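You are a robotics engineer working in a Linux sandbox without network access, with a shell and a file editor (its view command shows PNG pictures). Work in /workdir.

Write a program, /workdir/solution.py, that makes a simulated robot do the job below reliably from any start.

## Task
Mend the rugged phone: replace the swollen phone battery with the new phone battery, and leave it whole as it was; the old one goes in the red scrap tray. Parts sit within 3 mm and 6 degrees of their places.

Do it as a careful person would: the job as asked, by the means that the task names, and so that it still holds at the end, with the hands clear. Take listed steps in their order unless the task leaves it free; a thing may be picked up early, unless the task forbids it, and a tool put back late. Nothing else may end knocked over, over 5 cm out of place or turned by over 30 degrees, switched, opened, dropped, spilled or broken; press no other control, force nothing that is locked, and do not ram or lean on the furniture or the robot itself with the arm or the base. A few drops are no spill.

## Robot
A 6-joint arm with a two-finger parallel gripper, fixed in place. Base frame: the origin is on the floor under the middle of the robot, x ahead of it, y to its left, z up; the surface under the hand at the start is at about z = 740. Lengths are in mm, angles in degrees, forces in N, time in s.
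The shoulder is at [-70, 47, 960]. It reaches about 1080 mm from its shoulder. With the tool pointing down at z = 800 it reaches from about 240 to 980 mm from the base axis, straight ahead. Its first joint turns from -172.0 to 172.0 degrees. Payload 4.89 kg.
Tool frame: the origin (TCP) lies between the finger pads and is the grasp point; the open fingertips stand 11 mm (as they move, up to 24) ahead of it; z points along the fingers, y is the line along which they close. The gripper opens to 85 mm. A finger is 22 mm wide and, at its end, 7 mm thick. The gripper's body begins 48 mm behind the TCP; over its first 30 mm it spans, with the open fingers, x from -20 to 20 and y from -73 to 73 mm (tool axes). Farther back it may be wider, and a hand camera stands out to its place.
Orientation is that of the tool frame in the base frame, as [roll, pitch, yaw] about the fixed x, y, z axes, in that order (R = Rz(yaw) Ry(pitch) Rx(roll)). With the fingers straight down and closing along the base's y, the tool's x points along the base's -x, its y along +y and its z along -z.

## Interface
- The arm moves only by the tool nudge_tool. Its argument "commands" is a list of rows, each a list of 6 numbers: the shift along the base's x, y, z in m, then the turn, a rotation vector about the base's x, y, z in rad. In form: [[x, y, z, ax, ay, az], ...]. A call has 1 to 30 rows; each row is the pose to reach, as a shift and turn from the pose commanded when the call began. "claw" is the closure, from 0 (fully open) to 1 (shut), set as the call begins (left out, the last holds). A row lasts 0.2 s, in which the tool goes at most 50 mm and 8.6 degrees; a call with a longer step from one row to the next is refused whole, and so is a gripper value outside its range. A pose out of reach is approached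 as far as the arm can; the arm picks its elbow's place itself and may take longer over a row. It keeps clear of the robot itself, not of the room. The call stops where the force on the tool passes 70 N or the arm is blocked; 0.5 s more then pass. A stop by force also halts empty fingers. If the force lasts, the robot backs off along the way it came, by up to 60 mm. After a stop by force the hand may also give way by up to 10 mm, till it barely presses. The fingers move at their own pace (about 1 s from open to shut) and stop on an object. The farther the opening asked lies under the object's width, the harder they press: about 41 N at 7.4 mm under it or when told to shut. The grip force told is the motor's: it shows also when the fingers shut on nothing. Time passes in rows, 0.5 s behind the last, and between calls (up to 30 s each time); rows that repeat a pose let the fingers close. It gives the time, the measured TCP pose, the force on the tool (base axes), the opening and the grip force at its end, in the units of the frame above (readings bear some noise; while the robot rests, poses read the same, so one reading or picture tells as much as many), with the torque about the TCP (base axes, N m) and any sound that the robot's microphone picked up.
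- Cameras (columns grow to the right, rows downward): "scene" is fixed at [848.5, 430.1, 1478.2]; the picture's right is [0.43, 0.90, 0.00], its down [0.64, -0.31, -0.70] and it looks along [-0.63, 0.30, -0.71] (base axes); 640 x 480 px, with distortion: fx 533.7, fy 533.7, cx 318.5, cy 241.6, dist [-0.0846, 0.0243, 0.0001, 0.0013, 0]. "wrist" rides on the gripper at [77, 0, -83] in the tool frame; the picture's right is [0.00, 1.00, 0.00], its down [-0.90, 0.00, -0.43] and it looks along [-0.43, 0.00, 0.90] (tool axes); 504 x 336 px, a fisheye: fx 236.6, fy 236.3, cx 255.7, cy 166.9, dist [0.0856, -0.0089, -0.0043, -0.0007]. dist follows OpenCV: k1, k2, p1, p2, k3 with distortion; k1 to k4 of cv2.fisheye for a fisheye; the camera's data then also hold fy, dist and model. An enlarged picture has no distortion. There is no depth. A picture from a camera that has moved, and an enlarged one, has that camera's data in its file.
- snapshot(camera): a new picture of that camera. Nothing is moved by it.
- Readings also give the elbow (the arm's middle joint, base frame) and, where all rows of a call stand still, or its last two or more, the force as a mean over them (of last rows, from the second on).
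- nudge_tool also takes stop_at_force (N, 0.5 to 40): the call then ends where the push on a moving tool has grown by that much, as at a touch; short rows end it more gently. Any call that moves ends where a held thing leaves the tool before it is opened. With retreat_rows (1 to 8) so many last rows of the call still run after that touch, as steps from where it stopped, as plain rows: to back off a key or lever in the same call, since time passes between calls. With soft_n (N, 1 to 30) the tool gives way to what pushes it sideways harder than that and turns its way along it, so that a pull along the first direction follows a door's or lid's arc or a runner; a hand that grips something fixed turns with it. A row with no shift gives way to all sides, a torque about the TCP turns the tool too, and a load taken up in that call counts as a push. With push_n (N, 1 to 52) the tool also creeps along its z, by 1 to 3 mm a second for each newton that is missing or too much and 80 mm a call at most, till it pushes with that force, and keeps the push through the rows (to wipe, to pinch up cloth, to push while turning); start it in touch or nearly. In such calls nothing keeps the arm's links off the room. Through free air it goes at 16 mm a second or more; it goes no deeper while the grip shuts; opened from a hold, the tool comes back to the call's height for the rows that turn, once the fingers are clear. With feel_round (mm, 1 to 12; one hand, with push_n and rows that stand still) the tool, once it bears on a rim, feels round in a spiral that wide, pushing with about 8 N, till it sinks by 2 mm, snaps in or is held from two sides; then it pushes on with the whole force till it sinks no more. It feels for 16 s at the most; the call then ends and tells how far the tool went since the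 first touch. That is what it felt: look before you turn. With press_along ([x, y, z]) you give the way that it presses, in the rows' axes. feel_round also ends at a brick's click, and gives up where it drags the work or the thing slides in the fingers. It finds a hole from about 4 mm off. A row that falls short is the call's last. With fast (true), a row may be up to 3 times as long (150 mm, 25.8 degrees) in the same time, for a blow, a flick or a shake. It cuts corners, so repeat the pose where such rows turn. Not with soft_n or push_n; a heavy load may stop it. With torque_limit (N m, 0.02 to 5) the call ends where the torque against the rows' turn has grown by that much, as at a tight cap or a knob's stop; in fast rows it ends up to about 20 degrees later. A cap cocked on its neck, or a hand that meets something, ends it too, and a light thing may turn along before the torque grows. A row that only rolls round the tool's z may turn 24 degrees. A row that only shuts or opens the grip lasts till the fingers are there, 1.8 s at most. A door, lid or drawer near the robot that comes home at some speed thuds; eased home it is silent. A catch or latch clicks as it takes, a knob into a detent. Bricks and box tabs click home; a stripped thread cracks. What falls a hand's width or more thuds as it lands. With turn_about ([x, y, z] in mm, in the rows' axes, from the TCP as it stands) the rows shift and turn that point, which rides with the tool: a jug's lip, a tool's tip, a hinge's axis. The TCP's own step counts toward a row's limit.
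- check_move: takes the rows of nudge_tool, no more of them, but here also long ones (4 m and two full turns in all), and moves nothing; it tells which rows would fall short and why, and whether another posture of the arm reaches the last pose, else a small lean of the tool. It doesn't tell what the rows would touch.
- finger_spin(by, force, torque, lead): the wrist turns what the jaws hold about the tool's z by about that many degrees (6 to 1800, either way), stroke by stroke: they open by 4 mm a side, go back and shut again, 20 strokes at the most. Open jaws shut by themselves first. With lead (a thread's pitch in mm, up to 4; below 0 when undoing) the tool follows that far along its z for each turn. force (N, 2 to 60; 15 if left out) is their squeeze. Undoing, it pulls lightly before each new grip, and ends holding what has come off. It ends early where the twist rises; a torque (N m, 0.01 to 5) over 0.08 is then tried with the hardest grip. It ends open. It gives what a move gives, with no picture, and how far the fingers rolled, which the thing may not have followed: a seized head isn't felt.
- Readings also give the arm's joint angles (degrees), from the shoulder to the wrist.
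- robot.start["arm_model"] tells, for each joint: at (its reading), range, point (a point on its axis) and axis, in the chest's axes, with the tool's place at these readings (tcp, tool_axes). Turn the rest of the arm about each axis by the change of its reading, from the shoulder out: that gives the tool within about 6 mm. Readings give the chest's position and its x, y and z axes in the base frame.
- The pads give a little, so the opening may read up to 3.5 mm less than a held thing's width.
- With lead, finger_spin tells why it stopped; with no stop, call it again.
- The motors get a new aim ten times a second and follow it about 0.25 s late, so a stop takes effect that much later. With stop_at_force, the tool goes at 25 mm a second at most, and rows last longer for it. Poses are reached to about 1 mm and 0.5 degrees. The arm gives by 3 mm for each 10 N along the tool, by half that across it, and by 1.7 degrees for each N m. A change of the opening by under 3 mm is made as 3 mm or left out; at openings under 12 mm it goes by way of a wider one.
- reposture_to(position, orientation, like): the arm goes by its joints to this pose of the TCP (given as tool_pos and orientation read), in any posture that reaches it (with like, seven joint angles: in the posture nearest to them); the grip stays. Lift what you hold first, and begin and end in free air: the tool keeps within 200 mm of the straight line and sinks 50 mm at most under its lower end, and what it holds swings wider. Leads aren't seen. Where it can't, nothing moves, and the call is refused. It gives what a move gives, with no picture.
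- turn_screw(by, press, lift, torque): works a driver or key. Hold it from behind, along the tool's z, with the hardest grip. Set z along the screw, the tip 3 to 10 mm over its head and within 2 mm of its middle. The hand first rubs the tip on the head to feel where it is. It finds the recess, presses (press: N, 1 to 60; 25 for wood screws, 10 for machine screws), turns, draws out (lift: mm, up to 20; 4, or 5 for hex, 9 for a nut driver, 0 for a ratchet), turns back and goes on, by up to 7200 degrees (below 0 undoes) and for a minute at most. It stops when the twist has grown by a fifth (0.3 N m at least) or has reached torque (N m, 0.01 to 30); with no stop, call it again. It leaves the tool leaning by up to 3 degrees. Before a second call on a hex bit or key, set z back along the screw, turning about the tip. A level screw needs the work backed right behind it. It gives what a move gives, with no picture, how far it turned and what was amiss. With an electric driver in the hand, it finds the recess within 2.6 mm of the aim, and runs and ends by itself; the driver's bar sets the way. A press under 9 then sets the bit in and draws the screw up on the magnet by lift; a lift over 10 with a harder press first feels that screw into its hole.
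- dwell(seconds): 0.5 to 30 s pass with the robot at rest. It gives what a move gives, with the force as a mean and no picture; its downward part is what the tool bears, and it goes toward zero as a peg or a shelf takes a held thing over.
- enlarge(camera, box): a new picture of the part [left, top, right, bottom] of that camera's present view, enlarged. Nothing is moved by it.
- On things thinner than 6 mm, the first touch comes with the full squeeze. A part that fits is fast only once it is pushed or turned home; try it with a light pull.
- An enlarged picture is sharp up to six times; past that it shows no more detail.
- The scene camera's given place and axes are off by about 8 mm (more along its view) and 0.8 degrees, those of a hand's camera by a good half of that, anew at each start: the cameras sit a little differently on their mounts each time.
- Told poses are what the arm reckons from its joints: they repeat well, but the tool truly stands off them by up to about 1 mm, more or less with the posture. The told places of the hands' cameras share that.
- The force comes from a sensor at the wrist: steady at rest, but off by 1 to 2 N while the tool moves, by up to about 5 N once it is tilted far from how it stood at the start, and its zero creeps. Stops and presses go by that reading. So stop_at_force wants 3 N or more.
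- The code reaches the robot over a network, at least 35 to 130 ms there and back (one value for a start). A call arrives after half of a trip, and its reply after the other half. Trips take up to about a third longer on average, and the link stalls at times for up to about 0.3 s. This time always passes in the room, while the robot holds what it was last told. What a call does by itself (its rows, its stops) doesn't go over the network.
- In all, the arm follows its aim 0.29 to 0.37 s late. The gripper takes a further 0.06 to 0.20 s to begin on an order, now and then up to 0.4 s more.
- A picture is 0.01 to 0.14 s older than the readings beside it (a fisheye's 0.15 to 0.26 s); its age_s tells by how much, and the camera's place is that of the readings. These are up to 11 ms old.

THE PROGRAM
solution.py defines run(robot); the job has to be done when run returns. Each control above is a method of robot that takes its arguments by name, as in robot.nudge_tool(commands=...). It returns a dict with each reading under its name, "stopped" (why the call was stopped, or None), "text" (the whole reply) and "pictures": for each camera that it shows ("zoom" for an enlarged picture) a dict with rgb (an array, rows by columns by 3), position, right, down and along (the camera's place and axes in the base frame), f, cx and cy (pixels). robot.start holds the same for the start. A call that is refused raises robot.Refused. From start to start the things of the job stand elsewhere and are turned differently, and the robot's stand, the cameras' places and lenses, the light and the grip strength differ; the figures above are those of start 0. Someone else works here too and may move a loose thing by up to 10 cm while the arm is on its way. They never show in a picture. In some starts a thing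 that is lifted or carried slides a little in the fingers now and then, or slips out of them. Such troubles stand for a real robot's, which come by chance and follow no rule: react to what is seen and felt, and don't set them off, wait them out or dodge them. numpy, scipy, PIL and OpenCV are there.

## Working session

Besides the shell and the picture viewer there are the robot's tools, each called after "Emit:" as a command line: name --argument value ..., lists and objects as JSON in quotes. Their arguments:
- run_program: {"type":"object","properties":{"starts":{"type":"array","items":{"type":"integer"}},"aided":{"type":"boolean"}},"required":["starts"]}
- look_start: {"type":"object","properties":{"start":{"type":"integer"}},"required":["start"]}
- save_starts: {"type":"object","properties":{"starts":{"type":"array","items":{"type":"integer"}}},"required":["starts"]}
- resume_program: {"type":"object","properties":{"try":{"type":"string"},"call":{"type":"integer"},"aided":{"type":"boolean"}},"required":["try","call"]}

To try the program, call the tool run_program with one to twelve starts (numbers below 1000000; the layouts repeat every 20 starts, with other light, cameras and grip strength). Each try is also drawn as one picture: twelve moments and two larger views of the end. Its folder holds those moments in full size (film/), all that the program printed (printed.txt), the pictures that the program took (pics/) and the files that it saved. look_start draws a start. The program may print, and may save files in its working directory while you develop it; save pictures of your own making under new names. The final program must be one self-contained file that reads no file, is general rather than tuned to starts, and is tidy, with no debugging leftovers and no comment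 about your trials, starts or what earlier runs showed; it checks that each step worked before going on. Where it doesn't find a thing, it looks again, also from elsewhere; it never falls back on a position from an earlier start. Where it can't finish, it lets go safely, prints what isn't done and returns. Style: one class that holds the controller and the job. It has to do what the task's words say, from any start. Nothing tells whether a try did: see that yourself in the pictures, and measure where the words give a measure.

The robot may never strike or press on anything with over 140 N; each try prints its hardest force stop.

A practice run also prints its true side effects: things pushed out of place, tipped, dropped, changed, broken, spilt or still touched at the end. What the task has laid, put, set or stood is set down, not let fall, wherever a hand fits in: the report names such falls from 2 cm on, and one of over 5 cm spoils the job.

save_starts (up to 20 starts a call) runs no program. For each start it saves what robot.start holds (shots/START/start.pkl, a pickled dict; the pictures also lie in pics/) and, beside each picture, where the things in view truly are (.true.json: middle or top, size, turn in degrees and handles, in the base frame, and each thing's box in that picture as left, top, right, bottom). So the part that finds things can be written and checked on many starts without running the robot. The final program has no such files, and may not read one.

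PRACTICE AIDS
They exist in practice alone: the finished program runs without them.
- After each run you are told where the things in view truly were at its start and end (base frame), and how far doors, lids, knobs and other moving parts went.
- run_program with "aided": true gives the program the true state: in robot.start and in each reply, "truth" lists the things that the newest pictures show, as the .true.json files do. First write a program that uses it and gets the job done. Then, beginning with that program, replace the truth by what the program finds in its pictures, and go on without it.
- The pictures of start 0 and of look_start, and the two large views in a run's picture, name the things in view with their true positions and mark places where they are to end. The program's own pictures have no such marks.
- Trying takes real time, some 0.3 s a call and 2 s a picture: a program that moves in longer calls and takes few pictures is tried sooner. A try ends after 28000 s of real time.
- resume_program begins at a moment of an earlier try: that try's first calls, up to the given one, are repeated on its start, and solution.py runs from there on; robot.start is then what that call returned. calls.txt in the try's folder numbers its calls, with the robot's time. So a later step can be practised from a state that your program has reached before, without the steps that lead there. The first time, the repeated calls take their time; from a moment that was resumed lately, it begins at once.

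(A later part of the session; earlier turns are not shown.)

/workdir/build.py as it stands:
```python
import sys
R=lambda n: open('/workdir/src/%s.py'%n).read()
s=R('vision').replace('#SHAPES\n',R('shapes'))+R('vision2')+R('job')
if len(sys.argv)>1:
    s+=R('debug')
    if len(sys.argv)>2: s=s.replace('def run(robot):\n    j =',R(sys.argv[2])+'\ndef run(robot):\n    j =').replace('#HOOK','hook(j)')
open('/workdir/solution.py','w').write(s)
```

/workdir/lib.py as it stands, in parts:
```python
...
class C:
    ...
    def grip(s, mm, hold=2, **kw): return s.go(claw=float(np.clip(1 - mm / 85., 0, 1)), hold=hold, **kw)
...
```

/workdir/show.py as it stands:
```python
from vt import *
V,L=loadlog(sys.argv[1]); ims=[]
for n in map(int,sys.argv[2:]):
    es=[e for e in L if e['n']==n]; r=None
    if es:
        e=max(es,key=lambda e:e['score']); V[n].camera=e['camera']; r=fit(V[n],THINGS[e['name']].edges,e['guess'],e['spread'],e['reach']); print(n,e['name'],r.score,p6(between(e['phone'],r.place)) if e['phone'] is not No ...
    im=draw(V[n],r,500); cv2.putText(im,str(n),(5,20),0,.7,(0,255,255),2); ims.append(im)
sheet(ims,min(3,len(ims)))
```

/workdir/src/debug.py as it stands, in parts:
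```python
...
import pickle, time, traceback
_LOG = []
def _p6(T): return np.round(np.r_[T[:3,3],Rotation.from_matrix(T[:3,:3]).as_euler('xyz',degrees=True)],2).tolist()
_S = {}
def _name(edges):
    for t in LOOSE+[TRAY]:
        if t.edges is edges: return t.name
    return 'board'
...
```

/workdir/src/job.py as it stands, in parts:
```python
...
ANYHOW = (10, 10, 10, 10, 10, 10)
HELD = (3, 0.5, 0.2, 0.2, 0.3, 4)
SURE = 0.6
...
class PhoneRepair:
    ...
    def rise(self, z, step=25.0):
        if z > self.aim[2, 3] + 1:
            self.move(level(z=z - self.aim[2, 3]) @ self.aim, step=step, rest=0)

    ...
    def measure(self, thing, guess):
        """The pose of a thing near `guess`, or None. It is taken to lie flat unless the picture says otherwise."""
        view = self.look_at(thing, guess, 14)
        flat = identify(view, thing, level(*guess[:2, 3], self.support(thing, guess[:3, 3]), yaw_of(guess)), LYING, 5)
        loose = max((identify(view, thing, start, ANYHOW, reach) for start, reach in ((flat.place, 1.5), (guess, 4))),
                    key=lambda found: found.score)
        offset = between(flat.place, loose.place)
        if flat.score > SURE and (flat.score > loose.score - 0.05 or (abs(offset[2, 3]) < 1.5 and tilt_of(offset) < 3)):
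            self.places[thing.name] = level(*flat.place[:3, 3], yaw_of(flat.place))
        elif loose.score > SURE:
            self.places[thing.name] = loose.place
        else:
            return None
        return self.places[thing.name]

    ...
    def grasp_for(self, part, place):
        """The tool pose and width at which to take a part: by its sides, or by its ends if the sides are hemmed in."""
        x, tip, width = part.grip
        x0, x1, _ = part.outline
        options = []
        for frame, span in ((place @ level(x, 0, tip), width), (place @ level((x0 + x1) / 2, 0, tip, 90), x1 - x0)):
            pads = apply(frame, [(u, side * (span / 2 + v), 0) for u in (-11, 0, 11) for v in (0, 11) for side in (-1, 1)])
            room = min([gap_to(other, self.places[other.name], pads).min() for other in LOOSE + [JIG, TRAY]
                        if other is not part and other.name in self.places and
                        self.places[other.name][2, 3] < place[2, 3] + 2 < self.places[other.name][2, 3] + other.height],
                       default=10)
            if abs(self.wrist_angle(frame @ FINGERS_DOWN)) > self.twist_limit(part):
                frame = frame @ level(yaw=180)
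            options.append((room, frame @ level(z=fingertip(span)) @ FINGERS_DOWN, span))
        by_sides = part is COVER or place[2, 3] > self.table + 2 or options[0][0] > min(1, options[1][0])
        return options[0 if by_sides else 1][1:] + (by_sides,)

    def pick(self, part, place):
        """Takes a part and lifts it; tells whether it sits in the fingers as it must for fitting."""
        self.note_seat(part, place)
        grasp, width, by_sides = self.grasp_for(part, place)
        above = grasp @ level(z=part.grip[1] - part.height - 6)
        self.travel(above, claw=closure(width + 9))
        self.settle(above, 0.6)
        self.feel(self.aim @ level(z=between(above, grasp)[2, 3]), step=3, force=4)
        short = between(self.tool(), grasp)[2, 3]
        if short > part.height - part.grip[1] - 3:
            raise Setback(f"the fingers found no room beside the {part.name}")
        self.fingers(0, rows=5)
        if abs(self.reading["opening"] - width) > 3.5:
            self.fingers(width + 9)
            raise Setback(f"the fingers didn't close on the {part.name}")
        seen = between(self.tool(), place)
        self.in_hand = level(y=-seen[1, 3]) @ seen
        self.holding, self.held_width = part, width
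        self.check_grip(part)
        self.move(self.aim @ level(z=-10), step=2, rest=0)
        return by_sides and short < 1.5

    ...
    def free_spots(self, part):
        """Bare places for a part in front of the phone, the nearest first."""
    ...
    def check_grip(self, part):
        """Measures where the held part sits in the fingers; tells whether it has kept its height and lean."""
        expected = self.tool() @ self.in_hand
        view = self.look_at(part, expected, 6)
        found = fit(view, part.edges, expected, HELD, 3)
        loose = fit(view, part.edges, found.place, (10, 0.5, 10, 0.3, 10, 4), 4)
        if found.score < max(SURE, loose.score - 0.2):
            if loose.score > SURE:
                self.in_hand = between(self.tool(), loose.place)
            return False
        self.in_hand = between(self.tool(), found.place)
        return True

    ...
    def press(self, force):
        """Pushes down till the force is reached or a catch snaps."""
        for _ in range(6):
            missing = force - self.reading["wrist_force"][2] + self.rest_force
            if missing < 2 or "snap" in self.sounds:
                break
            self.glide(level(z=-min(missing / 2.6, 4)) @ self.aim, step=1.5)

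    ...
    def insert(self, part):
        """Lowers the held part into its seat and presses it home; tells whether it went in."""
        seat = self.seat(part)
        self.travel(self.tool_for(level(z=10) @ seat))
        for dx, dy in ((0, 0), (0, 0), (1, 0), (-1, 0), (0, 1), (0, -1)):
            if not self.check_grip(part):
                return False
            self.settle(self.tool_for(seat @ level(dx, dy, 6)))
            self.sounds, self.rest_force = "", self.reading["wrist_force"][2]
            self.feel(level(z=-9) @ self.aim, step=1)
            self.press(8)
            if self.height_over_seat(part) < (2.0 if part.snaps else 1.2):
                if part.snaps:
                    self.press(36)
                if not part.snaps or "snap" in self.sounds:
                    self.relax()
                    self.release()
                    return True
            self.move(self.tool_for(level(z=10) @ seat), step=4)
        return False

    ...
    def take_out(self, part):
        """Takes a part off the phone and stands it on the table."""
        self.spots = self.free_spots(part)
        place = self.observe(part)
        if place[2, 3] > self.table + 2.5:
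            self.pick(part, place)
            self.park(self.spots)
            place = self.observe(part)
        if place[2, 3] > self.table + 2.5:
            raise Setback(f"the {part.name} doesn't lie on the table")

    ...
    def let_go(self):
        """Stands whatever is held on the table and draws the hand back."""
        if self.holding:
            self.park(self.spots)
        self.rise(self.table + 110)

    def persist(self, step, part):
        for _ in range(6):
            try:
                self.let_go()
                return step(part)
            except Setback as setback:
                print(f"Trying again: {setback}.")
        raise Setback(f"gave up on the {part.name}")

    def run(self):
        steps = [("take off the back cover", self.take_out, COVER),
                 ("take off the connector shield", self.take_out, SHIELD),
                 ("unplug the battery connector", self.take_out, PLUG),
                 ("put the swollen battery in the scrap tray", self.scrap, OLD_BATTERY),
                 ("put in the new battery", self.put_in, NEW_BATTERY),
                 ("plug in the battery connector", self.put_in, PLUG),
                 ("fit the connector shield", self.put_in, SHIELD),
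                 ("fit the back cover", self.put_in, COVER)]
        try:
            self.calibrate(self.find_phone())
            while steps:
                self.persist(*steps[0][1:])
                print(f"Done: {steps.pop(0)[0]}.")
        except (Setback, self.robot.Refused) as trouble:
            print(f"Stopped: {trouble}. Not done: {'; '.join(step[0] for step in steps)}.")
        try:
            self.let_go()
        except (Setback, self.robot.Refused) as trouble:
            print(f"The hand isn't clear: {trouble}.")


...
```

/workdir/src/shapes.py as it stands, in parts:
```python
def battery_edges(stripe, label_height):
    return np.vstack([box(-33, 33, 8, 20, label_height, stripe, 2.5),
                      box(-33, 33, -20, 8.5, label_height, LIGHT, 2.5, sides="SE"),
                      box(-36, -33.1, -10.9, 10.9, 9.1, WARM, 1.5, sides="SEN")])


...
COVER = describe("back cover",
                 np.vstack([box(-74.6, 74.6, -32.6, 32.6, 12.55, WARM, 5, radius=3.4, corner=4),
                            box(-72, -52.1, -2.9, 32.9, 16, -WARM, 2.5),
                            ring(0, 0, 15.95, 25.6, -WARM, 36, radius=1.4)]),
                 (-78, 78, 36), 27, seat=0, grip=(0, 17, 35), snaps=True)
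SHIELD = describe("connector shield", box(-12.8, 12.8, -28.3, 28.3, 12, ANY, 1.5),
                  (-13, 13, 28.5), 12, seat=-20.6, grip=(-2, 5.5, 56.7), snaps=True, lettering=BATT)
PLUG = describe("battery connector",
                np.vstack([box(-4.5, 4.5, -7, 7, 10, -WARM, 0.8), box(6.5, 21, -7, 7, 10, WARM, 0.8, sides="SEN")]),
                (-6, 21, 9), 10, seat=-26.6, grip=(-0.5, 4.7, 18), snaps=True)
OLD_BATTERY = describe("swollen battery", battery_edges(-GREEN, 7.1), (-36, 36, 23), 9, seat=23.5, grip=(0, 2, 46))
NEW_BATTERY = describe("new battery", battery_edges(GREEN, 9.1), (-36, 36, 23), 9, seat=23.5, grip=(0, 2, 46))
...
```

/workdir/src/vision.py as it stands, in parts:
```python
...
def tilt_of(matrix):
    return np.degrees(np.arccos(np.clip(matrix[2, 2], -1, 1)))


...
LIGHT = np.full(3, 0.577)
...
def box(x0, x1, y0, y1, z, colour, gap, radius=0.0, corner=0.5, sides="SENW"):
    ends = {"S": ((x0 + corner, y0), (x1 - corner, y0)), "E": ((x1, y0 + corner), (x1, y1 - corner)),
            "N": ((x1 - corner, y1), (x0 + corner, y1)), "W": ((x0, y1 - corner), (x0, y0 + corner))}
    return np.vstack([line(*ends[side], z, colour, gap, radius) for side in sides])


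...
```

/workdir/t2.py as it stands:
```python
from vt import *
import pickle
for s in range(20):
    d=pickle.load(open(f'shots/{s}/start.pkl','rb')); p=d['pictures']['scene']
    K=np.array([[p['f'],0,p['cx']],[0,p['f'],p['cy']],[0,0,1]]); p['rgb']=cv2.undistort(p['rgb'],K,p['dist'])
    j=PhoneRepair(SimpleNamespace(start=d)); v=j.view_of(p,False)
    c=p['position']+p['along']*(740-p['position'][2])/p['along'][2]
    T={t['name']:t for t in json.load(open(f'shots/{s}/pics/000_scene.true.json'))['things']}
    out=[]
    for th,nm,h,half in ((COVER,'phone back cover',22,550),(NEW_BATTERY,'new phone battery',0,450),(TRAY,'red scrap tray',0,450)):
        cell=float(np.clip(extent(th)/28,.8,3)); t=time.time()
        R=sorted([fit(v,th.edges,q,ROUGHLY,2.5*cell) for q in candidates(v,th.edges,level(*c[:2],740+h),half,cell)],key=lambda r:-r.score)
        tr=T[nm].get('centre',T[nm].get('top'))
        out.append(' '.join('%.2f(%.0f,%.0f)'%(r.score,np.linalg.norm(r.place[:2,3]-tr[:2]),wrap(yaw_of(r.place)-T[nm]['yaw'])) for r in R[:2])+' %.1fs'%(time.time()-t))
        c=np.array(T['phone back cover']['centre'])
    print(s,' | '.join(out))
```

```bash
cd /workdir; python3 - <<'E'
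s=open('src/shapes.py').read()
s=s.replace('''box(-33, 33, -20, 8.5, label_height, LIGHT, 2.5, sides="SE")''','''box(-33, 33, -20, 8.5, label_height, LIGHT, 2.5, sides="E")''')
s=s.replace("seat=-20.6","seat=-21").replace("seat=-26.6,","seat=-27.1,").replace("seat=23.5","seat=23.2")
open('src/shapes.py','w').write(s)

s=open('src/job.py').read()
s=s.replace("HELD = (3, 0.5, 0.2, 0.2, 0.3, 4)","HELD = (3, 2, 0.2, 0.2, 0.3, 4)\nSLID = (10, 2, 10, 0.3, 10, 4)")
s=s.replace("found.place, (10, 0.5, 10, 0.3, 10, 4), 4)","found.place, SLID, 4)")
s=s.replace("if flat.score > SURE and (flat.score > loose.score - 0.05 or (abs(offset[2, 3]) < 1.5 and tilt_of(offset) < 3)):",
"if flat.score > SURE and (flat.score > loose.score - 0.15 or (abs(offset[2, 3]) < 1.5 and tilt_of(offset) < 3)):")
s=s.replace("options[0][0] > min(1, options[1][0])","options[0][0] > min(3, options[1][0])")
s=s.replace("if short > part.height - part.grip[1] - 3:","if short > 2.5:")
s=s.replace("(2.0 if part.snaps else 1.2)","(2.3 if part.snaps else 1.6)").replace("self.press(36)","self.press(40)")
s=s.replace("        self.spots = self.free_spots(part)\n","")
s=s.replace("""                self.let_go()
                return step(part)""","""                self.let_go()
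                self.spots = self.free_spots(part)
                return step(part)""")
s=s.replace("""                 ("fit the back cover", self.put_in, COVER)]""","""                 ("fit the back cover", self.put_in, COVER),
                 ("see that the swollen battery is still in the tray", self.scrap, OLD_BATTERY)]""")
s=s.replace("self.rise(self.table + 110)","self.rise(self.table + 200)")
open('src/job.py','w').write(s)

s=open('src/debug.py').read()
s=s.replace("_LOG = []\n","""_LOG = []
_F = open('log.txt', 'w'); _print = print
def print(*a):
    _print(*a, file=_F, flush=True)
    if not str(a[0]).startswith((' ', 'Done')): _print(*a)
""")
open('src/debug.py','w').write(s)
E
python3 build.py d; rm -f log.txt; python3 t2.py | cut -d'|' -f2
```

```text
 0.90(22,2) 0.61(44,-178) 2.0s 
 0.95(6,0) 0.70(26,-180) 1.3s 
 0.97(2,-0) 0.71(29,180) 1.4s 
 0.92(14,-1) 0.46(195,-119) 1.4s 
 0.99(3,1) 0.69(29,-179) 1.4s 
 0.61(18,3) 0.45(345,-36) 1.4s 
 0.39(185,61) 0.38(331,-126) 1.4s 
 0.91(8,0) 0.51(192,-111) 1.5s 
 0.94(28,0) 0.43(154,165) 1.5s 
 1.00(18,0) 0.69(30,-179) 1.4s 
 1.00(4,-0) 0.71(28,179) 1.5s 
 0.98(9,0) 0.71(37,-179) 1.6s 
 0.99(12,1) 0.70(35,-179) 1.5s 
 0.81(12,0) 0.65(31,180) 1.5s 
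 0.95(25,1) 0.54(185,-116) 1.5s 
 0.97(10,1) 0.43(322,-171) 1.5s 
 1.00(2,0) 0.67(30,179) 1.4s 
 0.94(11,-0) 0.63(36,179) 1.4s 
 0.99(21,0) 0.68(22,-180) 1.5s 
 0.98(5,1) 0.69(25,-179) 1.6s 
```

```bash
cd /workdir; sed -i 's/label_height, LIGHT, 2.5, sides="E")/label_height, LIGHT, 1.8, sides="E")/; s/9.1, WARM, 1.5, sides="SEN")/9.1, WARM, 0.7, sides="SEN")/' src/shapes.py; python3 build.py d; python3 t2.py | cut -d'|' -f2 | paste - - - -
cat > rep.py <<'E'
import sys,glob,re
for d in sorted(glob.glob('/workdir/runs/%03d_start*'%int(sys.argv[1])),key=lambda d:int(d.split('start')[-1])):
    L=open(d+'/log.txt').read().splitlines(); print('==',d.split('/')[-1], 'done',sum(l.startswith('Done') for l in L),'searches',sum('> search' in l for l in L))
    last=None
    for l in L:
        if l.startswith(('Trying','Stopped','CRASH','The hand')) or 'left the tool' in l or 'thud' in l or ('GRIP' in l and 'False' in l) or ('MEASURE' in l and ('None' in l or '0.0, 0.0,' not in l)): print('   ',l.strip()[:170])
        if 'GRIP' in l:
            v=eval(l[l.index('['):]); n=l.split('GRIP')[1].split('[')[0].rsplit(' ',2)[0]
            if last and last[0]==n and max(abs(a-b) for a,b in zip(v,last[1]))>.8: print('    SLID',n,last[1],v)
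            last=(n,v)
        if '> pick' in l: last=None
    H=[l.split()[1:] for l in L if 'HEIGHT' in l]
    print('    H',' | '.join('%s (%.1f,%.1f)'%(h[0],float(h[1][1:-1]),float(h[2][:-1])) for h in H))
E
```

```text
 0.90(22,2) 0.56(398,-61) 2.1s 	 0.96(6,0) 0.49(306,81) 1.8s 	 0.96(2,0) 0.46(31,-87) 1.9s 	 0.95(14,-0) 0.48(231,151) 1.7s 
 0.99(3,1) 0.45(282,27) 1.8s 	 0.59(17,1) 0.32(348,-45) 1.7s 	 0.48(220,-26) 0.46(431,52) 1.6s 	 0.87(9,1) 0.47(193,-111) 1.7s 
 0.94(28,0) 0.46(259,156) 1.7s 	 1.00(18,0) 0.39(330,86) 1.7s 	 1.00(4,-0) 0.38(260,81) 1.7s 	 0.94(9,-0) 0.38(90,-18) 1.7s 
 0.98(12,1) 0.49(116,21) 1.7s 	 0.69(12,0) 0.54(196,62) 1.6s 	 0.95(25,0) 0.48(224,-27) 2.2s 	 0.97(10,1) 0.48(209,-74) 2.5s 
 1.00(1,0) 0.53(159,169) 2.1s 	 0.95(10,-0) 0.48(198,-165) 1.8s 	 0.98(21,0) 0.49(186,52) 2.5s 	 0.95(5,1) 0.42(216,-122) 2.3s 
```

Emit:
run_program --starts '[0,1,3,4,5,8,9,10,11,13,14,16]'

```text
start 0: the program ran to its end; ended at 566 s after 434 calls; force stops 0; side effects: none; picture: runs/012_start0/film.png
truly, at the start (base frame, mm): new phone battery middle [57.0, 694.0, 744.0], turned 50.0 degrees; phone back cover middle [310.0, 695.0, 776.0], turned 0.0 degrees; red scrap tray top [535.0, 710.0, 744.0], turned 0.0 degrees
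truly, at the end (base frame, mm): new phone battery middle [333.0, 695.0, 766.0], turned 0.0 degrees; battery connector middle [375.0, 634.0, 750.0], turned -2.0 degrees; connector shield middle [432.0, 579.0, 746.0], turned 0.0 degrees; phone back cover middle [227.0, 598.0, 753.0], turned -1.0 degrees; swollen phone battery middle [534.0, 710.0, 748.0], turned 0.0 degrees; red scrap tray top [535.0, 710.0, 744.0], turned 0.0 degrees; scrap tray middle [535.0, 710.0, 751.0], turned 0.0 degrees; leaflet middle [441.0, 948.0, 873.0], turned -2.0 degrees; speed controller middle [735.0, 670.0, 744.0], turned 0.0 degrees; flight controller middle [735.0, 760.0, 744.0], turned 0.0 degrees
Trying again: the battery connector slipped out of the fingers.
Trying again: the battery connector can't be made out.
Trying again: the battery connector can't be made out.
Trying again: the battery connector can't be made out.
Trying again: the battery connector can't be made out.
Trying again: the battery connector can't be made out.
Stopped: gave up on the battery connector. Not done: plug in the battery connector; fit the connector shield; fit the back cover; see that the swollen battery is still in the tray.

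start 1: the program ran to its end; ended at 39 s after 27 calls; force stops 0; side effects: none; picture: runs/012_start1/film.png
truly, at the start (base frame, mm): new phone battery middle [132.0, 659.0, 744.0], turned -83.0 degrees; phone back cover middle [310.0, 545.0, 776.0], turned 0.0 degrees; red scrap tray top [535.0, 560.0, 744.0], turned 0.0 degrees; scrap tray middle [535.0, 560.0, 751.0], turned 0.0 degrees
truly, at the end (base frame, mm): new phone battery middle [132.0, 659.0, 744.0], turned -83.0 degrees; phone back cover middle [310.0, 545.0, 776.0], turned 0.0 degrees; red scrap tray top [535.0, 560.0, 744.0], turned 0.0 degrees; scrap tray middle [535.0, 560.0, 751.0], turned 0.0 degrees; leaflet middle [315.0, 854.0, 873.0], turned -7.0 degrees
Stopped: the phone wasn't seen well enough. Not done: take off the back cover; take off the connector shield; unplug the battery connector; put the swollen battery in the scrap tray; put in the new battery; plug in the battery connector; fit the connector shield; fit the back cover; see that the swollen battery is still in the tray.

start 3: the program ran to its end; ended at 40 s after 27 calls; force stops 0; side effects: none; picture: runs/012_start3/film.png
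truly, at the start (base frame, mm): new phone battery middle [-6.0, 434.0, 744.0], turned -150.0 degrees; phone back cover middle [210.0, 545.0, 776.0], turned 0.0 degrees; red scrap tray top [435.0, 560.0, 744.0], turned 0.0 degrees; scrap tray middle [435.0, 560.0, 751.0], turned 0.0 degrees; speed controller middle [635.0, 520.0, 744.0], turned 0.0 degrees; motor arm middle [756.0, 512.0, 757.0], turned -178.0 degrees
truly, at the end (base frame, mm): new phone battery middle [-6.0, 434.0, 744.0], turned -150.0 degrees; phone back cover middle [210.0, 545.0, 776.0], turned 0.0 degrees; red scrap tray top [435.0, 560.0, 744.0], turned 0.0 degrees; leaflet middle [86.0, 789.0, 873.0], turned 16.0 degrees; scrap tray middle [435.0, 560.0, 751.0], turned 0.0 degrees
Stopped: the phone wasn't seen well enough. Not done: take off the back cover; take off the connector shield; unplug the battery connector; put the swollen battery in the scrap tray; put in the new battery; plug in the battery connector; fit the connector shield; fit the back cover; see that the swollen battery is still in the tray.

start 4: the program ran to its end; ended at 394 s after 285 calls; force stops 0; side effects: none; picture: runs/012_start4/film.png
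truly, at the start (base frame, mm): new phone battery middle [25.0, 783.0, 744.0], turned -123.0 degrees; phone back cover middle [210.0, 695.0, 776.0], turned 0.0 degrees; red scrap tray top [435.0, 710.0, 744.0], turned 0.0 degrees; scrap tray middle [435.0, 710.0, 751.0], turned 0.0 degrees
truly, at the end (base frame, mm): phone back cover middle [210.0, 695.0, 776.0], turned 0.0 degrees; swollen phone battery middle [435.0, 709.0, 748.0], turned 0.0 degrees; red scrap tray top [435.0, 710.0, 744.0], turned 0.0 degrees; scrap tray middle [435.0, 710.0, 751.0], turned 0.0 degrees; speed controller middle [635.0, 670.0, 744.0], turned 0.0 degrees; flight controller middle [635.0, 760.0, 744.0], turned 0.0 degrees; drone camera middle [635.0, 832.0, 752.0], turned 0.0 degrees; leaflet middle [318.0, 989.0, 873.0], turned 7.0 degrees; motor arm middle [756.0, 720.0, 757.0], turned 178.0 degrees; motor arm middle [756.0, 661.0, 757.0], turned -178.0 degrees; motor arm middle [756.0, 785.0, 757.0], turned -179.0 degrees; motor arm middle [756.0, 845.0, 757.0], turned 179.0 degrees

start 5: the program ran to its end; ended at 387 s after 286 calls; force stops 0; side effects: none; picture: runs/012_start5/film.png
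truly, at the start (base frame, mm): new phone battery middle [75.0, 488.0, 744.0], turned -52.0 degrees; phone back cover middle [360.0, 545.0, 776.0], turned 0.0 degrees; red scrap tray top [585.0, 560.0, 744.0], turned 0.0 degrees; leaflet middle [275.0, 773.0, 873.0], turned -13.0 degrees; scrap tray middle [585.0, 560.0, 751.0], turned 0.0 degrees
truly, at the end (base frame, mm): phone back cover middle [360.0, 545.0, 776.0], turned 0.0 degrees; swollen phone battery middle [585.0, 560.0, 748.0], turned 0.0 degrees; red scrap tray top [585.0, 560.0, 744.0], turned 0.0 degrees; scrap tray middle [585.0, 560.0, 751.0], turned 0.0 degrees; speed controller middle [785.0, 520.0, 744.0], turned 0.0 degrees; flight controller middle [785.0, 610.0, 744.0], turned 0.0 degrees; drone camera middle [785.0, 682.0, 752.0], turned 0.0 degrees; motor arm middle [906.0, 570.0, 757.0], turned 178.0 degrees; motor arm middle [906.0, 511.0, 757.0], turned -178.0 degrees; motor arm middle [906.0, 634.0, 757.0], turned -179.0 degrees; motor arm middle [906.0, 695.0, 757.0], turned 179.0 degrees; leaflet middle [275.0, 773.0, 873.0], turned -13.0 degrees

start 8: the program ran to its end; ended at 449 s after 368 calls; force stops 0; side effects: none; picture: runs/012_start8/film.png
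truly, at the start (base frame, mm): new phone battery middle [143.0, 365.0, 744.0], turned 106.0 degrees; phone back cover middle [260.0, 545.0, 776.0], turned 0.0 degrees; red scrap tray top [485.0, 560.0, 744.0], turned 0.0 degrees; scrap tray middle [485.0, 560.0, 751.0], turned 0.0 degrees
truly, at the end (base frame, mm): new phone battery middle [143.0, 365.0, 744.0], turned 106.0 degrees; battery connector middle [411.0, 453.0, 745.0], turned 0.0 degrees; connector shield middle [106.0, 477.0, 746.0], turned 0.0 degrees; phone back cover middle [284.0, 413.0, 753.0], turned 0.0 degrees; swollen phone battery middle [485.0, 559.0, 748.0], turned 0.0 degrees; red scrap tray top [485.0, 560.0, 744.0], turned 0.0 degrees; scrap tray middle [485.0, 560.0, 751.0], turned 0.0 degrees; flight controller middle [685.0, 610.0, 744.0], turned 0.0 degrees; speed controller middle [685.0, 520.0, 744.0], turned 0.0 degrees; drone camera middle [685.0, 682.0, 752.0], turned 0.0 degrees; motor arm middle [806.0, 570.0, 757.0], turned 178.0 degrees; motor arm middle [806.0, 511.0, 757.0], turned -178.0 degrees; motor arm middle [806.0, 635.0, 757.0], turned -179.0 degrees; motor arm middle [806.0, 695.0, 757.0], turned 179.0 degrees; leaflet middle [243.0, 844.0, 873.0], turned 6.0 degrees
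Trying again: the new battery can't be made out.
Trying again: the new battery can't be made out.
Trying again: the new battery can't be made out.
Trying again: the new battery can't be made out.
Trying again: the new battery can't be made out.
Trying again: the new battery can't be made out.
Stopped: gave up on the new battery. Not done: put in the new battery; plug in the battery connector; fit the connector shield; fit the back cover; see that the swollen battery is still in the tray.

start 9: the program ran to its end; ended at 408 s after 294 calls; force stops 0; side effects: none; picture: runs/012_start9/film.png
truly, at the start (base frame, mm): new phone battery middle [-15.0, 580.0, 744.0], turned 176.0 degrees; phone back cover middle [210.0, 645.0, 776.0], turned 0.0 degrees; red scrap tray top [435.0, 660.0, 744.0], turned 0.0 degrees
truly, at the end (base frame, mm): phone back cover middle [210.0, 645.0, 776.0], turned 0.0 degrees; swollen phone battery middle [406.0, 671.0, 748.0], turned 0.0 degrees; red scrap tray top [435.0, 660.0, 744.0], turned 0.0 degrees; scrap tray middle [435.0, 660.0, 751.0], turned 0.0 degrees; speed controller middle [635.0, 620.0, 744.0], turned 0.0 degrees; flight controller middle [635.0, 710.0, 744.0], turned 0.0 degrees; drone camera middle [635.0, 783.0, 752.0], turned 0.0 degrees; motor arm middle [756.0, 670.0, 757.0], turned 178.0 degrees; motor arm middle [756.0, 612.0, 757.0], turned -178.0 degrees; motor arm middle [756.0, 735.0, 757.0], turned -179.0 degrees; motor arm middle [756.0, 795.0, 757.0], turned 179.0 degrees; leaflet middle [133.0, 919.0, 873.0], turned -2.0 degrees

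start 10: the program ran to its end; ended at 435 s after 298 calls; force stops 0; side effects: none; picture: runs/012_start10/film.png
truly, at the start (base frame, mm): new phone battery middle [63.0, 666.0, 744.0], turned 180.0 degrees; phone back cover middle [210.0, 545.0, 776.0], turned 0.0 degrees; red scrap tray top [435.0, 560.0, 744.0], turned 0.0 degrees
truly, at the end (base frame, mm): phone back cover middle [210.0, 545.0, 776.0], turned 0.0 degrees; swollen phone battery middle [435.0, 560.0, 748.0], turned 0.0 degrees; red scrap tray top [435.0, 560.0, 744.0], turned 0.0 degrees; scrap tray middle [435.0, 560.0, 751.0], turned 0.0 degrees; speed controller middle [635.0, 520.0, 744.0], turned 0.0 degrees; flight controller middle [635.0, 610.0, 744.0], turned 0.0 degrees; drone camera middle [635.0, 683.0, 752.0], turned 0.0 degrees; leaflet middle [326.0, 811.0, 873.0], turned -2.0 degrees; motor arm middle [756.0, 570.0, 757.0], turned 178.0 degrees; motor arm middle [756.0, 512.0, 757.0], turned -178.0 degrees; motor arm middle [756.0, 635.0, 757.0], turned -179.0 degrees; motor arm middle [756.0, 695.0, 757.0], turned 179.0 degrees
Trying again: the swollen battery slipped out of the fingers.

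start 11: the program ran to its end; ended at 381 s after 280 calls; force stops 0; side effects: none; picture: runs/012_start11/film.png
truly, at the start (base frame, mm): new phone battery middle [75.0, 734.0, 744.0], turned -165.0 degrees; phone back cover middle [210.0, 645.0, 776.0], turned 0.0 degrees; red scrap tray top [435.0, 660.0, 744.0], turned 0.0 degrees
truly, at the end (base frame, mm): phone back cover middle [210.0, 645.0, 776.0], turned 0.0 degrees; swollen phone battery middle [434.0, 659.0, 748.0], turned 0.0 degrees; red scrap tray top [435.0, 660.0, 744.0], turned 0.0 degrees; scrap tray middle [435.0, 660.0, 751.0], turned 0.0 degrees; speed controller middle [635.0, 620.0, 744.0], turned 0.0 degrees; flight controller middle [635.0, 710.0, 744.0], turned 0.0 degrees; drone camera middle [635.0, 783.0, 752.0], turned 0.0 degrees; motor arm middle [756.0, 670.0, 757.0], turned 178.0 degrees; motor arm middle [756.0, 612.0, 757.0], turned -178.0 degrees; motor arm middle [756.0, 735.0, 757.0], turned -179.0 degrees; motor arm middle [756.0, 795.0, 757.0], turned 179.0 degrees; leaflet middle [98.0, 915.0, 873.0], turned 8.0 degrees

start 13: the program ran to its end; ended at 397 s after 289 calls; force stops 0; side effects: none; picture: runs/012_start13/film.png
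truly, at the start (base frame, mm): new phone battery middle [149.0, 565.0, 744.0], turned 28.0 degrees; phone back cover middle [360.0, 595.0, 776.0], turned 0.0 degrees; red scrap tray top [585.0, 610.0, 744.0], turned 0.0 degrees
truly, at the end (base frame, mm): phone back cover middle [360.0, 595.0, 776.0], turned 0.0 degrees; swollen phone battery middle [585.0, 609.0, 748.0], turned 0.0 degrees; red scrap tray top [585.0, 610.0, 744.0], turned 0.0 degrees; scrap tray middle [585.0, 610.0, 751.0], turned 0.0 degrees; speed controller middle [785.0, 570.0, 744.0], turned 0.0 degrees; flight controller middle [785.0, 660.0, 744.0], turned 0.0 degrees; drone camera middle [785.0, 732.0, 752.0], turned 0.0 degrees; motor arm middle [906.0, 620.0, 757.0], turned 178.0 degrees; motor arm middle [906.0, 561.0, 757.0], turned -178.0 degrees; motor arm middle [906.0, 684.0, 757.0], turned -179.0 degrees; motor arm middle [906.0, 745.0, 757.0], turned 179.0 degrees; leaflet middle [290.0, 869.0, 873.0], turned 15.0 degrees

start 14: the program ran to its end; ended at 37 s after 27 calls; force stops 0; side effects: none; picture: runs/012_start14/film.png
truly, at the start (base frame, mm): new phone battery middle [200.0, 369.0, 744.0], turned 27.0 degrees; phone back cover middle [260.0, 545.0, 776.0], turned 0.0 degrees; red scrap tray top [485.0, 560.0, 744.0], turned 0.0 degrees; leaflet middle [320.0, 765.0, 873.0], turned 12.0 degrees; scrap tray middle [485.0, 560.0, 751.0], turned 0.0 degrees
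truly, at the end (base frame, mm): new phone battery middle [200.0, 369.0, 744.0], turned 27.0 degrees; phone back cover middle [260.0, 545.0, 776.0], turned 0.0 degrees; red scrap tray top [485.0, 560.0, 744.0], turned 0.0 degrees; leaflet middle [320.0, 765.0, 873.0], turned 12.0 degrees; scrap tray middle [485.0, 560.0, 751.0], turned 0.0 degrees
Stopped: the phone wasn't seen well enough. Not done: take off the back cover; take off the connector shield; unplug the battery connector; put the swollen battery in the scrap tray; put in the new battery; plug in the battery connector; fit the connector shield; fit the back cover; see that the swollen battery is still in the tray.

start 16: the program ran to its end; ended at 42 s after 26 calls; force stops 0; side effects: none; picture: runs/012_start16/film.png
truly, at the start (base frame, mm): new phone battery middle [358.0, 658.0, 744.0], turned 12.0 degrees; phone back cover middle [310.0, 545.0, 776.0], turned 0.0 degrees; red scrap tray top [535.0, 560.0, 744.0], turned 0.0 degrees
truly, at the end (base frame, mm): new phone battery middle [358.0, 658.0, 744.0], turned 12.0 degrees; phone back cover middle [310.0, 545.0, 776.0], turned 0.0 degrees; red scrap tray top [535.0, 560.0, 744.0], turned 0.0 degrees; scrap tray middle [535.0, 560.0, 751.0], turned 0.0 degrees; leaflet middle [421.0, 837.0, 873.0], turned -5.0 degrees
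Stopped: the phone wasn't seen well enough. Not done: take off the back cover; take off the connector shield; unplug the battery connector; put the swollen battery in the scrap tray; put in the new battery; plug in the battery connector; fit the connector shield; fit the back cover; see that the swollen battery is still in the tray.
```

```bash
cd /workdir; for s in 1 3 14 16; do echo == $s; grep -E "fit " runs/012_start$s/log.txt | tail -14 | cut -c1-130; done; python3 show.py 12:1 4 5 6 7 8 9 >/dev/null
```

```text
== 1
      fit back cover pic 3 10 score 1.00 [304.87, 540.54, 769.48, -0.09, 0.19, -0.09]
      fit back cover pic 4 10 score 1.00 [304.28, 540.27, 769.32, -0.03, 0.14, -0.08]
      fit back cover pic 4 10 score 1.00 [304.28, 540.28, 769.32, 0.03, 0.12, -0.09]
      fit back cover pic 5 10 score 1.00 [304.92, 540.73, 769.3, -0.14, 0.07, -0.07]
      fit back cover pic 5 10 score 1.00 [304.92, 540.73, 769.31, -0.15, 0.04, -0.07]
      fit back cover pic 6 10 score 1.00 [314.48, 538.49, 769.32, 0.14, -0.14, -0.02]
      fit back cover pic 6 10 score 1.00 [314.48, 538.47, 769.32, 0.19, -0.19, -0.04]
      fit back cover pic 7 10 score 0.50 [304.66, 547.89, 769.74, -0.22, 0.16, -0.05]
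      fit back cover pic 7 10 score 0.50 [304.66, 547.84, 769.82, -0.67, 0.16, -0.05]
      fit back cover pic 8 10 score 0.45 [299.7, 548.28, 770.12, -0.19, 0.32, -0.06]
      fit back cover pic 8 10 score 0.45 [299.68, 548.14, 770.29, -1.14, 0.37, -0.04]
      fit back cover pic 9 10 score 1.00 [304.78, 540.76, 769.73, -0.12, 0.08, -0.09]
      fit back cover pic 9 10 score 1.00 [304.78, 540.76, 769.72, -0.12, 0.07, -0.1]
Stopped: the phone wasn't seen well enough. Not done: take off the back cover; take off the connector shield; unplug the battery c
== 3
      fit back cover pic 3 10 score 1.00 [202.41, 543.03, 774.21, -0.08, 0.21, 0.2]
      fit back cover pic 4 10 score 1.00 [201.77, 543.48, 773.9, 0.0, 0.25, 0.2]
      fit back cover pic 4 10 score 1.00 [201.78, 543.49, 773.89, 0.04, 0.24, 0.2]
      fit back cover pic 5 10 score 1.00 [202.87, 542.8, 773.58, -0.18, 0.12, 0.23]
      fit back cover pic 5 10 score 1.00 [202.87, 542.78, 773.58, -0.26, 0.1, 0.22]
      fit back cover pic 6 10 score 1.00 [211.23, 536.73, 773.57, -0.25, -0.13, 0.21]
      fit back cover pic 6 10 score 1.00 [211.23, 536.7, 773.59, -0.34, -0.16, 0.19]
      fit back cover pic 7 10 score 0.47 [205.82, 545.43, 774.1, -0.24, -0.07, 0.17]
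      fit back cover pic 7 10 score 0.48 [205.58, 545.3, 774.19, -1.34, -0.19, 0.2]
      fit back cover pic 8 10 score 0.36 [197.09, 545.34, 774.4, -0.06, 0.05, 0.22]
      fit back cover pic 8 10 score 0.36 [197.02, 545.37, 774.39, 0.16, -0.07, 0.21]
      fit back cover pic 9 10 score 1.00 [202.64, 543.18, 773.66, -0.19, 0.13, 0.19]
      fit back cover pic 9 10 score 1.00 [202.64, 543.17, 773.65, -0.29, 0.15, 0.19]
Stopped: the phone wasn't seen well enough. Not done: take off the back cover; take off the connector shield; unplug the battery c
== 14
      fit back cover pic 3 10 score 1.00 [265.19, 535.11, 766.25, -0.24, -0.0, 0.02]
      fit back cover pic 4 10 score 1.00 [264.86, 536.49, 766.31, -0.47, 0.08, 0.05]
      fit back cover pic 4 10 score 1.00 [264.87, 536.46, 766.31, -0.62, 0.08, 0.05]
      fit back cover pic 5 10 score 1.00 [264.67, 536.36, 766.17, -0.56, -0.02, 0.03]
      fit back cover pic 5 10 score 1.00 [264.67, 536.32, 766.19, -0.73, -0.02, 0.04]
      fit back cover pic 6 10 score 1.00 [266.43, 547.93, 766.13, -0.1, -0.45, 0.13]
      fit back cover pic 6 10 score 1.00 [266.42, 547.94, 766.11, -0.03, -0.5, 0.1]
      fit back cover pic 7 10 score 0.41 [255.55, 538.08, 765.97, -0.09, 0.13, 0.17]
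      fit back cover pic 7 10 score 0.41 [255.46, 538.04, 765.44, 0.35, 0.5, 0.1]
      fit back cover pic 8 10 score 0.42 [255.49, 537.73, 766.03, -0.14, 0.12, 0.14]
      fit back cover pic 8 10 score 0.42 [255.46, 537.75, 765.77, 0.23, 0.33, 0.1]
      fit back cover pic 9 10 score 1.00 [264.88, 537.19, 766.25, -0.53, 0.01, 0.02]
      fit back cover pic 9 10 score 1.00 [264.88, 537.17, 766.25, -0.69, 0.02, 0.02]
Stopped: the phone wasn't seen well enough. Not done: take off the back cover; take off the connector shield; unplug the battery c
== 16
      fit back cover pic 3 10 score 1.00 [301.86, 546.68, 772.64, -0.05, 0.24, 0.62]
      fit back cover pic 4 10 score 1.00 [301.97, 548.05, 772.32, -0.06, 0.34, 0.62]
      fit back cover pic 4 10 score 1.00 [301.97, 548.05, 772.32, -0.06, 0.34, 0.62]
      fit back cover pic 5 10 score 1.00 [302.35, 546.43, 772.57, -0.26, 0.23, 0.62]
      fit back cover pic 5 10 score 1.00 [302.34, 546.41, 772.57, -0.35, 0.23, 0.62]
      fit back cover pic 6 10 score 1.00 [309.09, 539.56, 772.43, -0.26, -0.16, 0.66]
      fit back cover pic 6 10 score 1.00 [309.09, 539.54, 772.44, -0.33, -0.19, 0.65]
      fit back cover pic 7 10 score 0.51 [304.03, 546.1, 772.41, -0.22, -0.13, 0.62]
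      fit back cover pic 7 10 score 0.50 [303.9, 546.04, 772.42, -0.81, -0.28, 0.63]
      fit back cover pic 8 10 score 0.37 [295.9, 546.58, 772.89, -0.03, 0.03, 0.6]
      fit back cover pic 8 10 score 0.37 [295.82, 546.6, 772.88, 0.14, -0.14, 0.59]
      fit back cover pic 9 10 score 1.00 [302.5, 546.72, 772.3, -0.19, 0.28, 0.62]
      fit back cover pic 9 10 score 1.00 [302.5, 546.7, 772.28, -0.27, 0.28, 0.62]
Stopped: the phone wasn't seen well enough. Not done: take off the back cover; take off the connector shield; unplug the battery c
```

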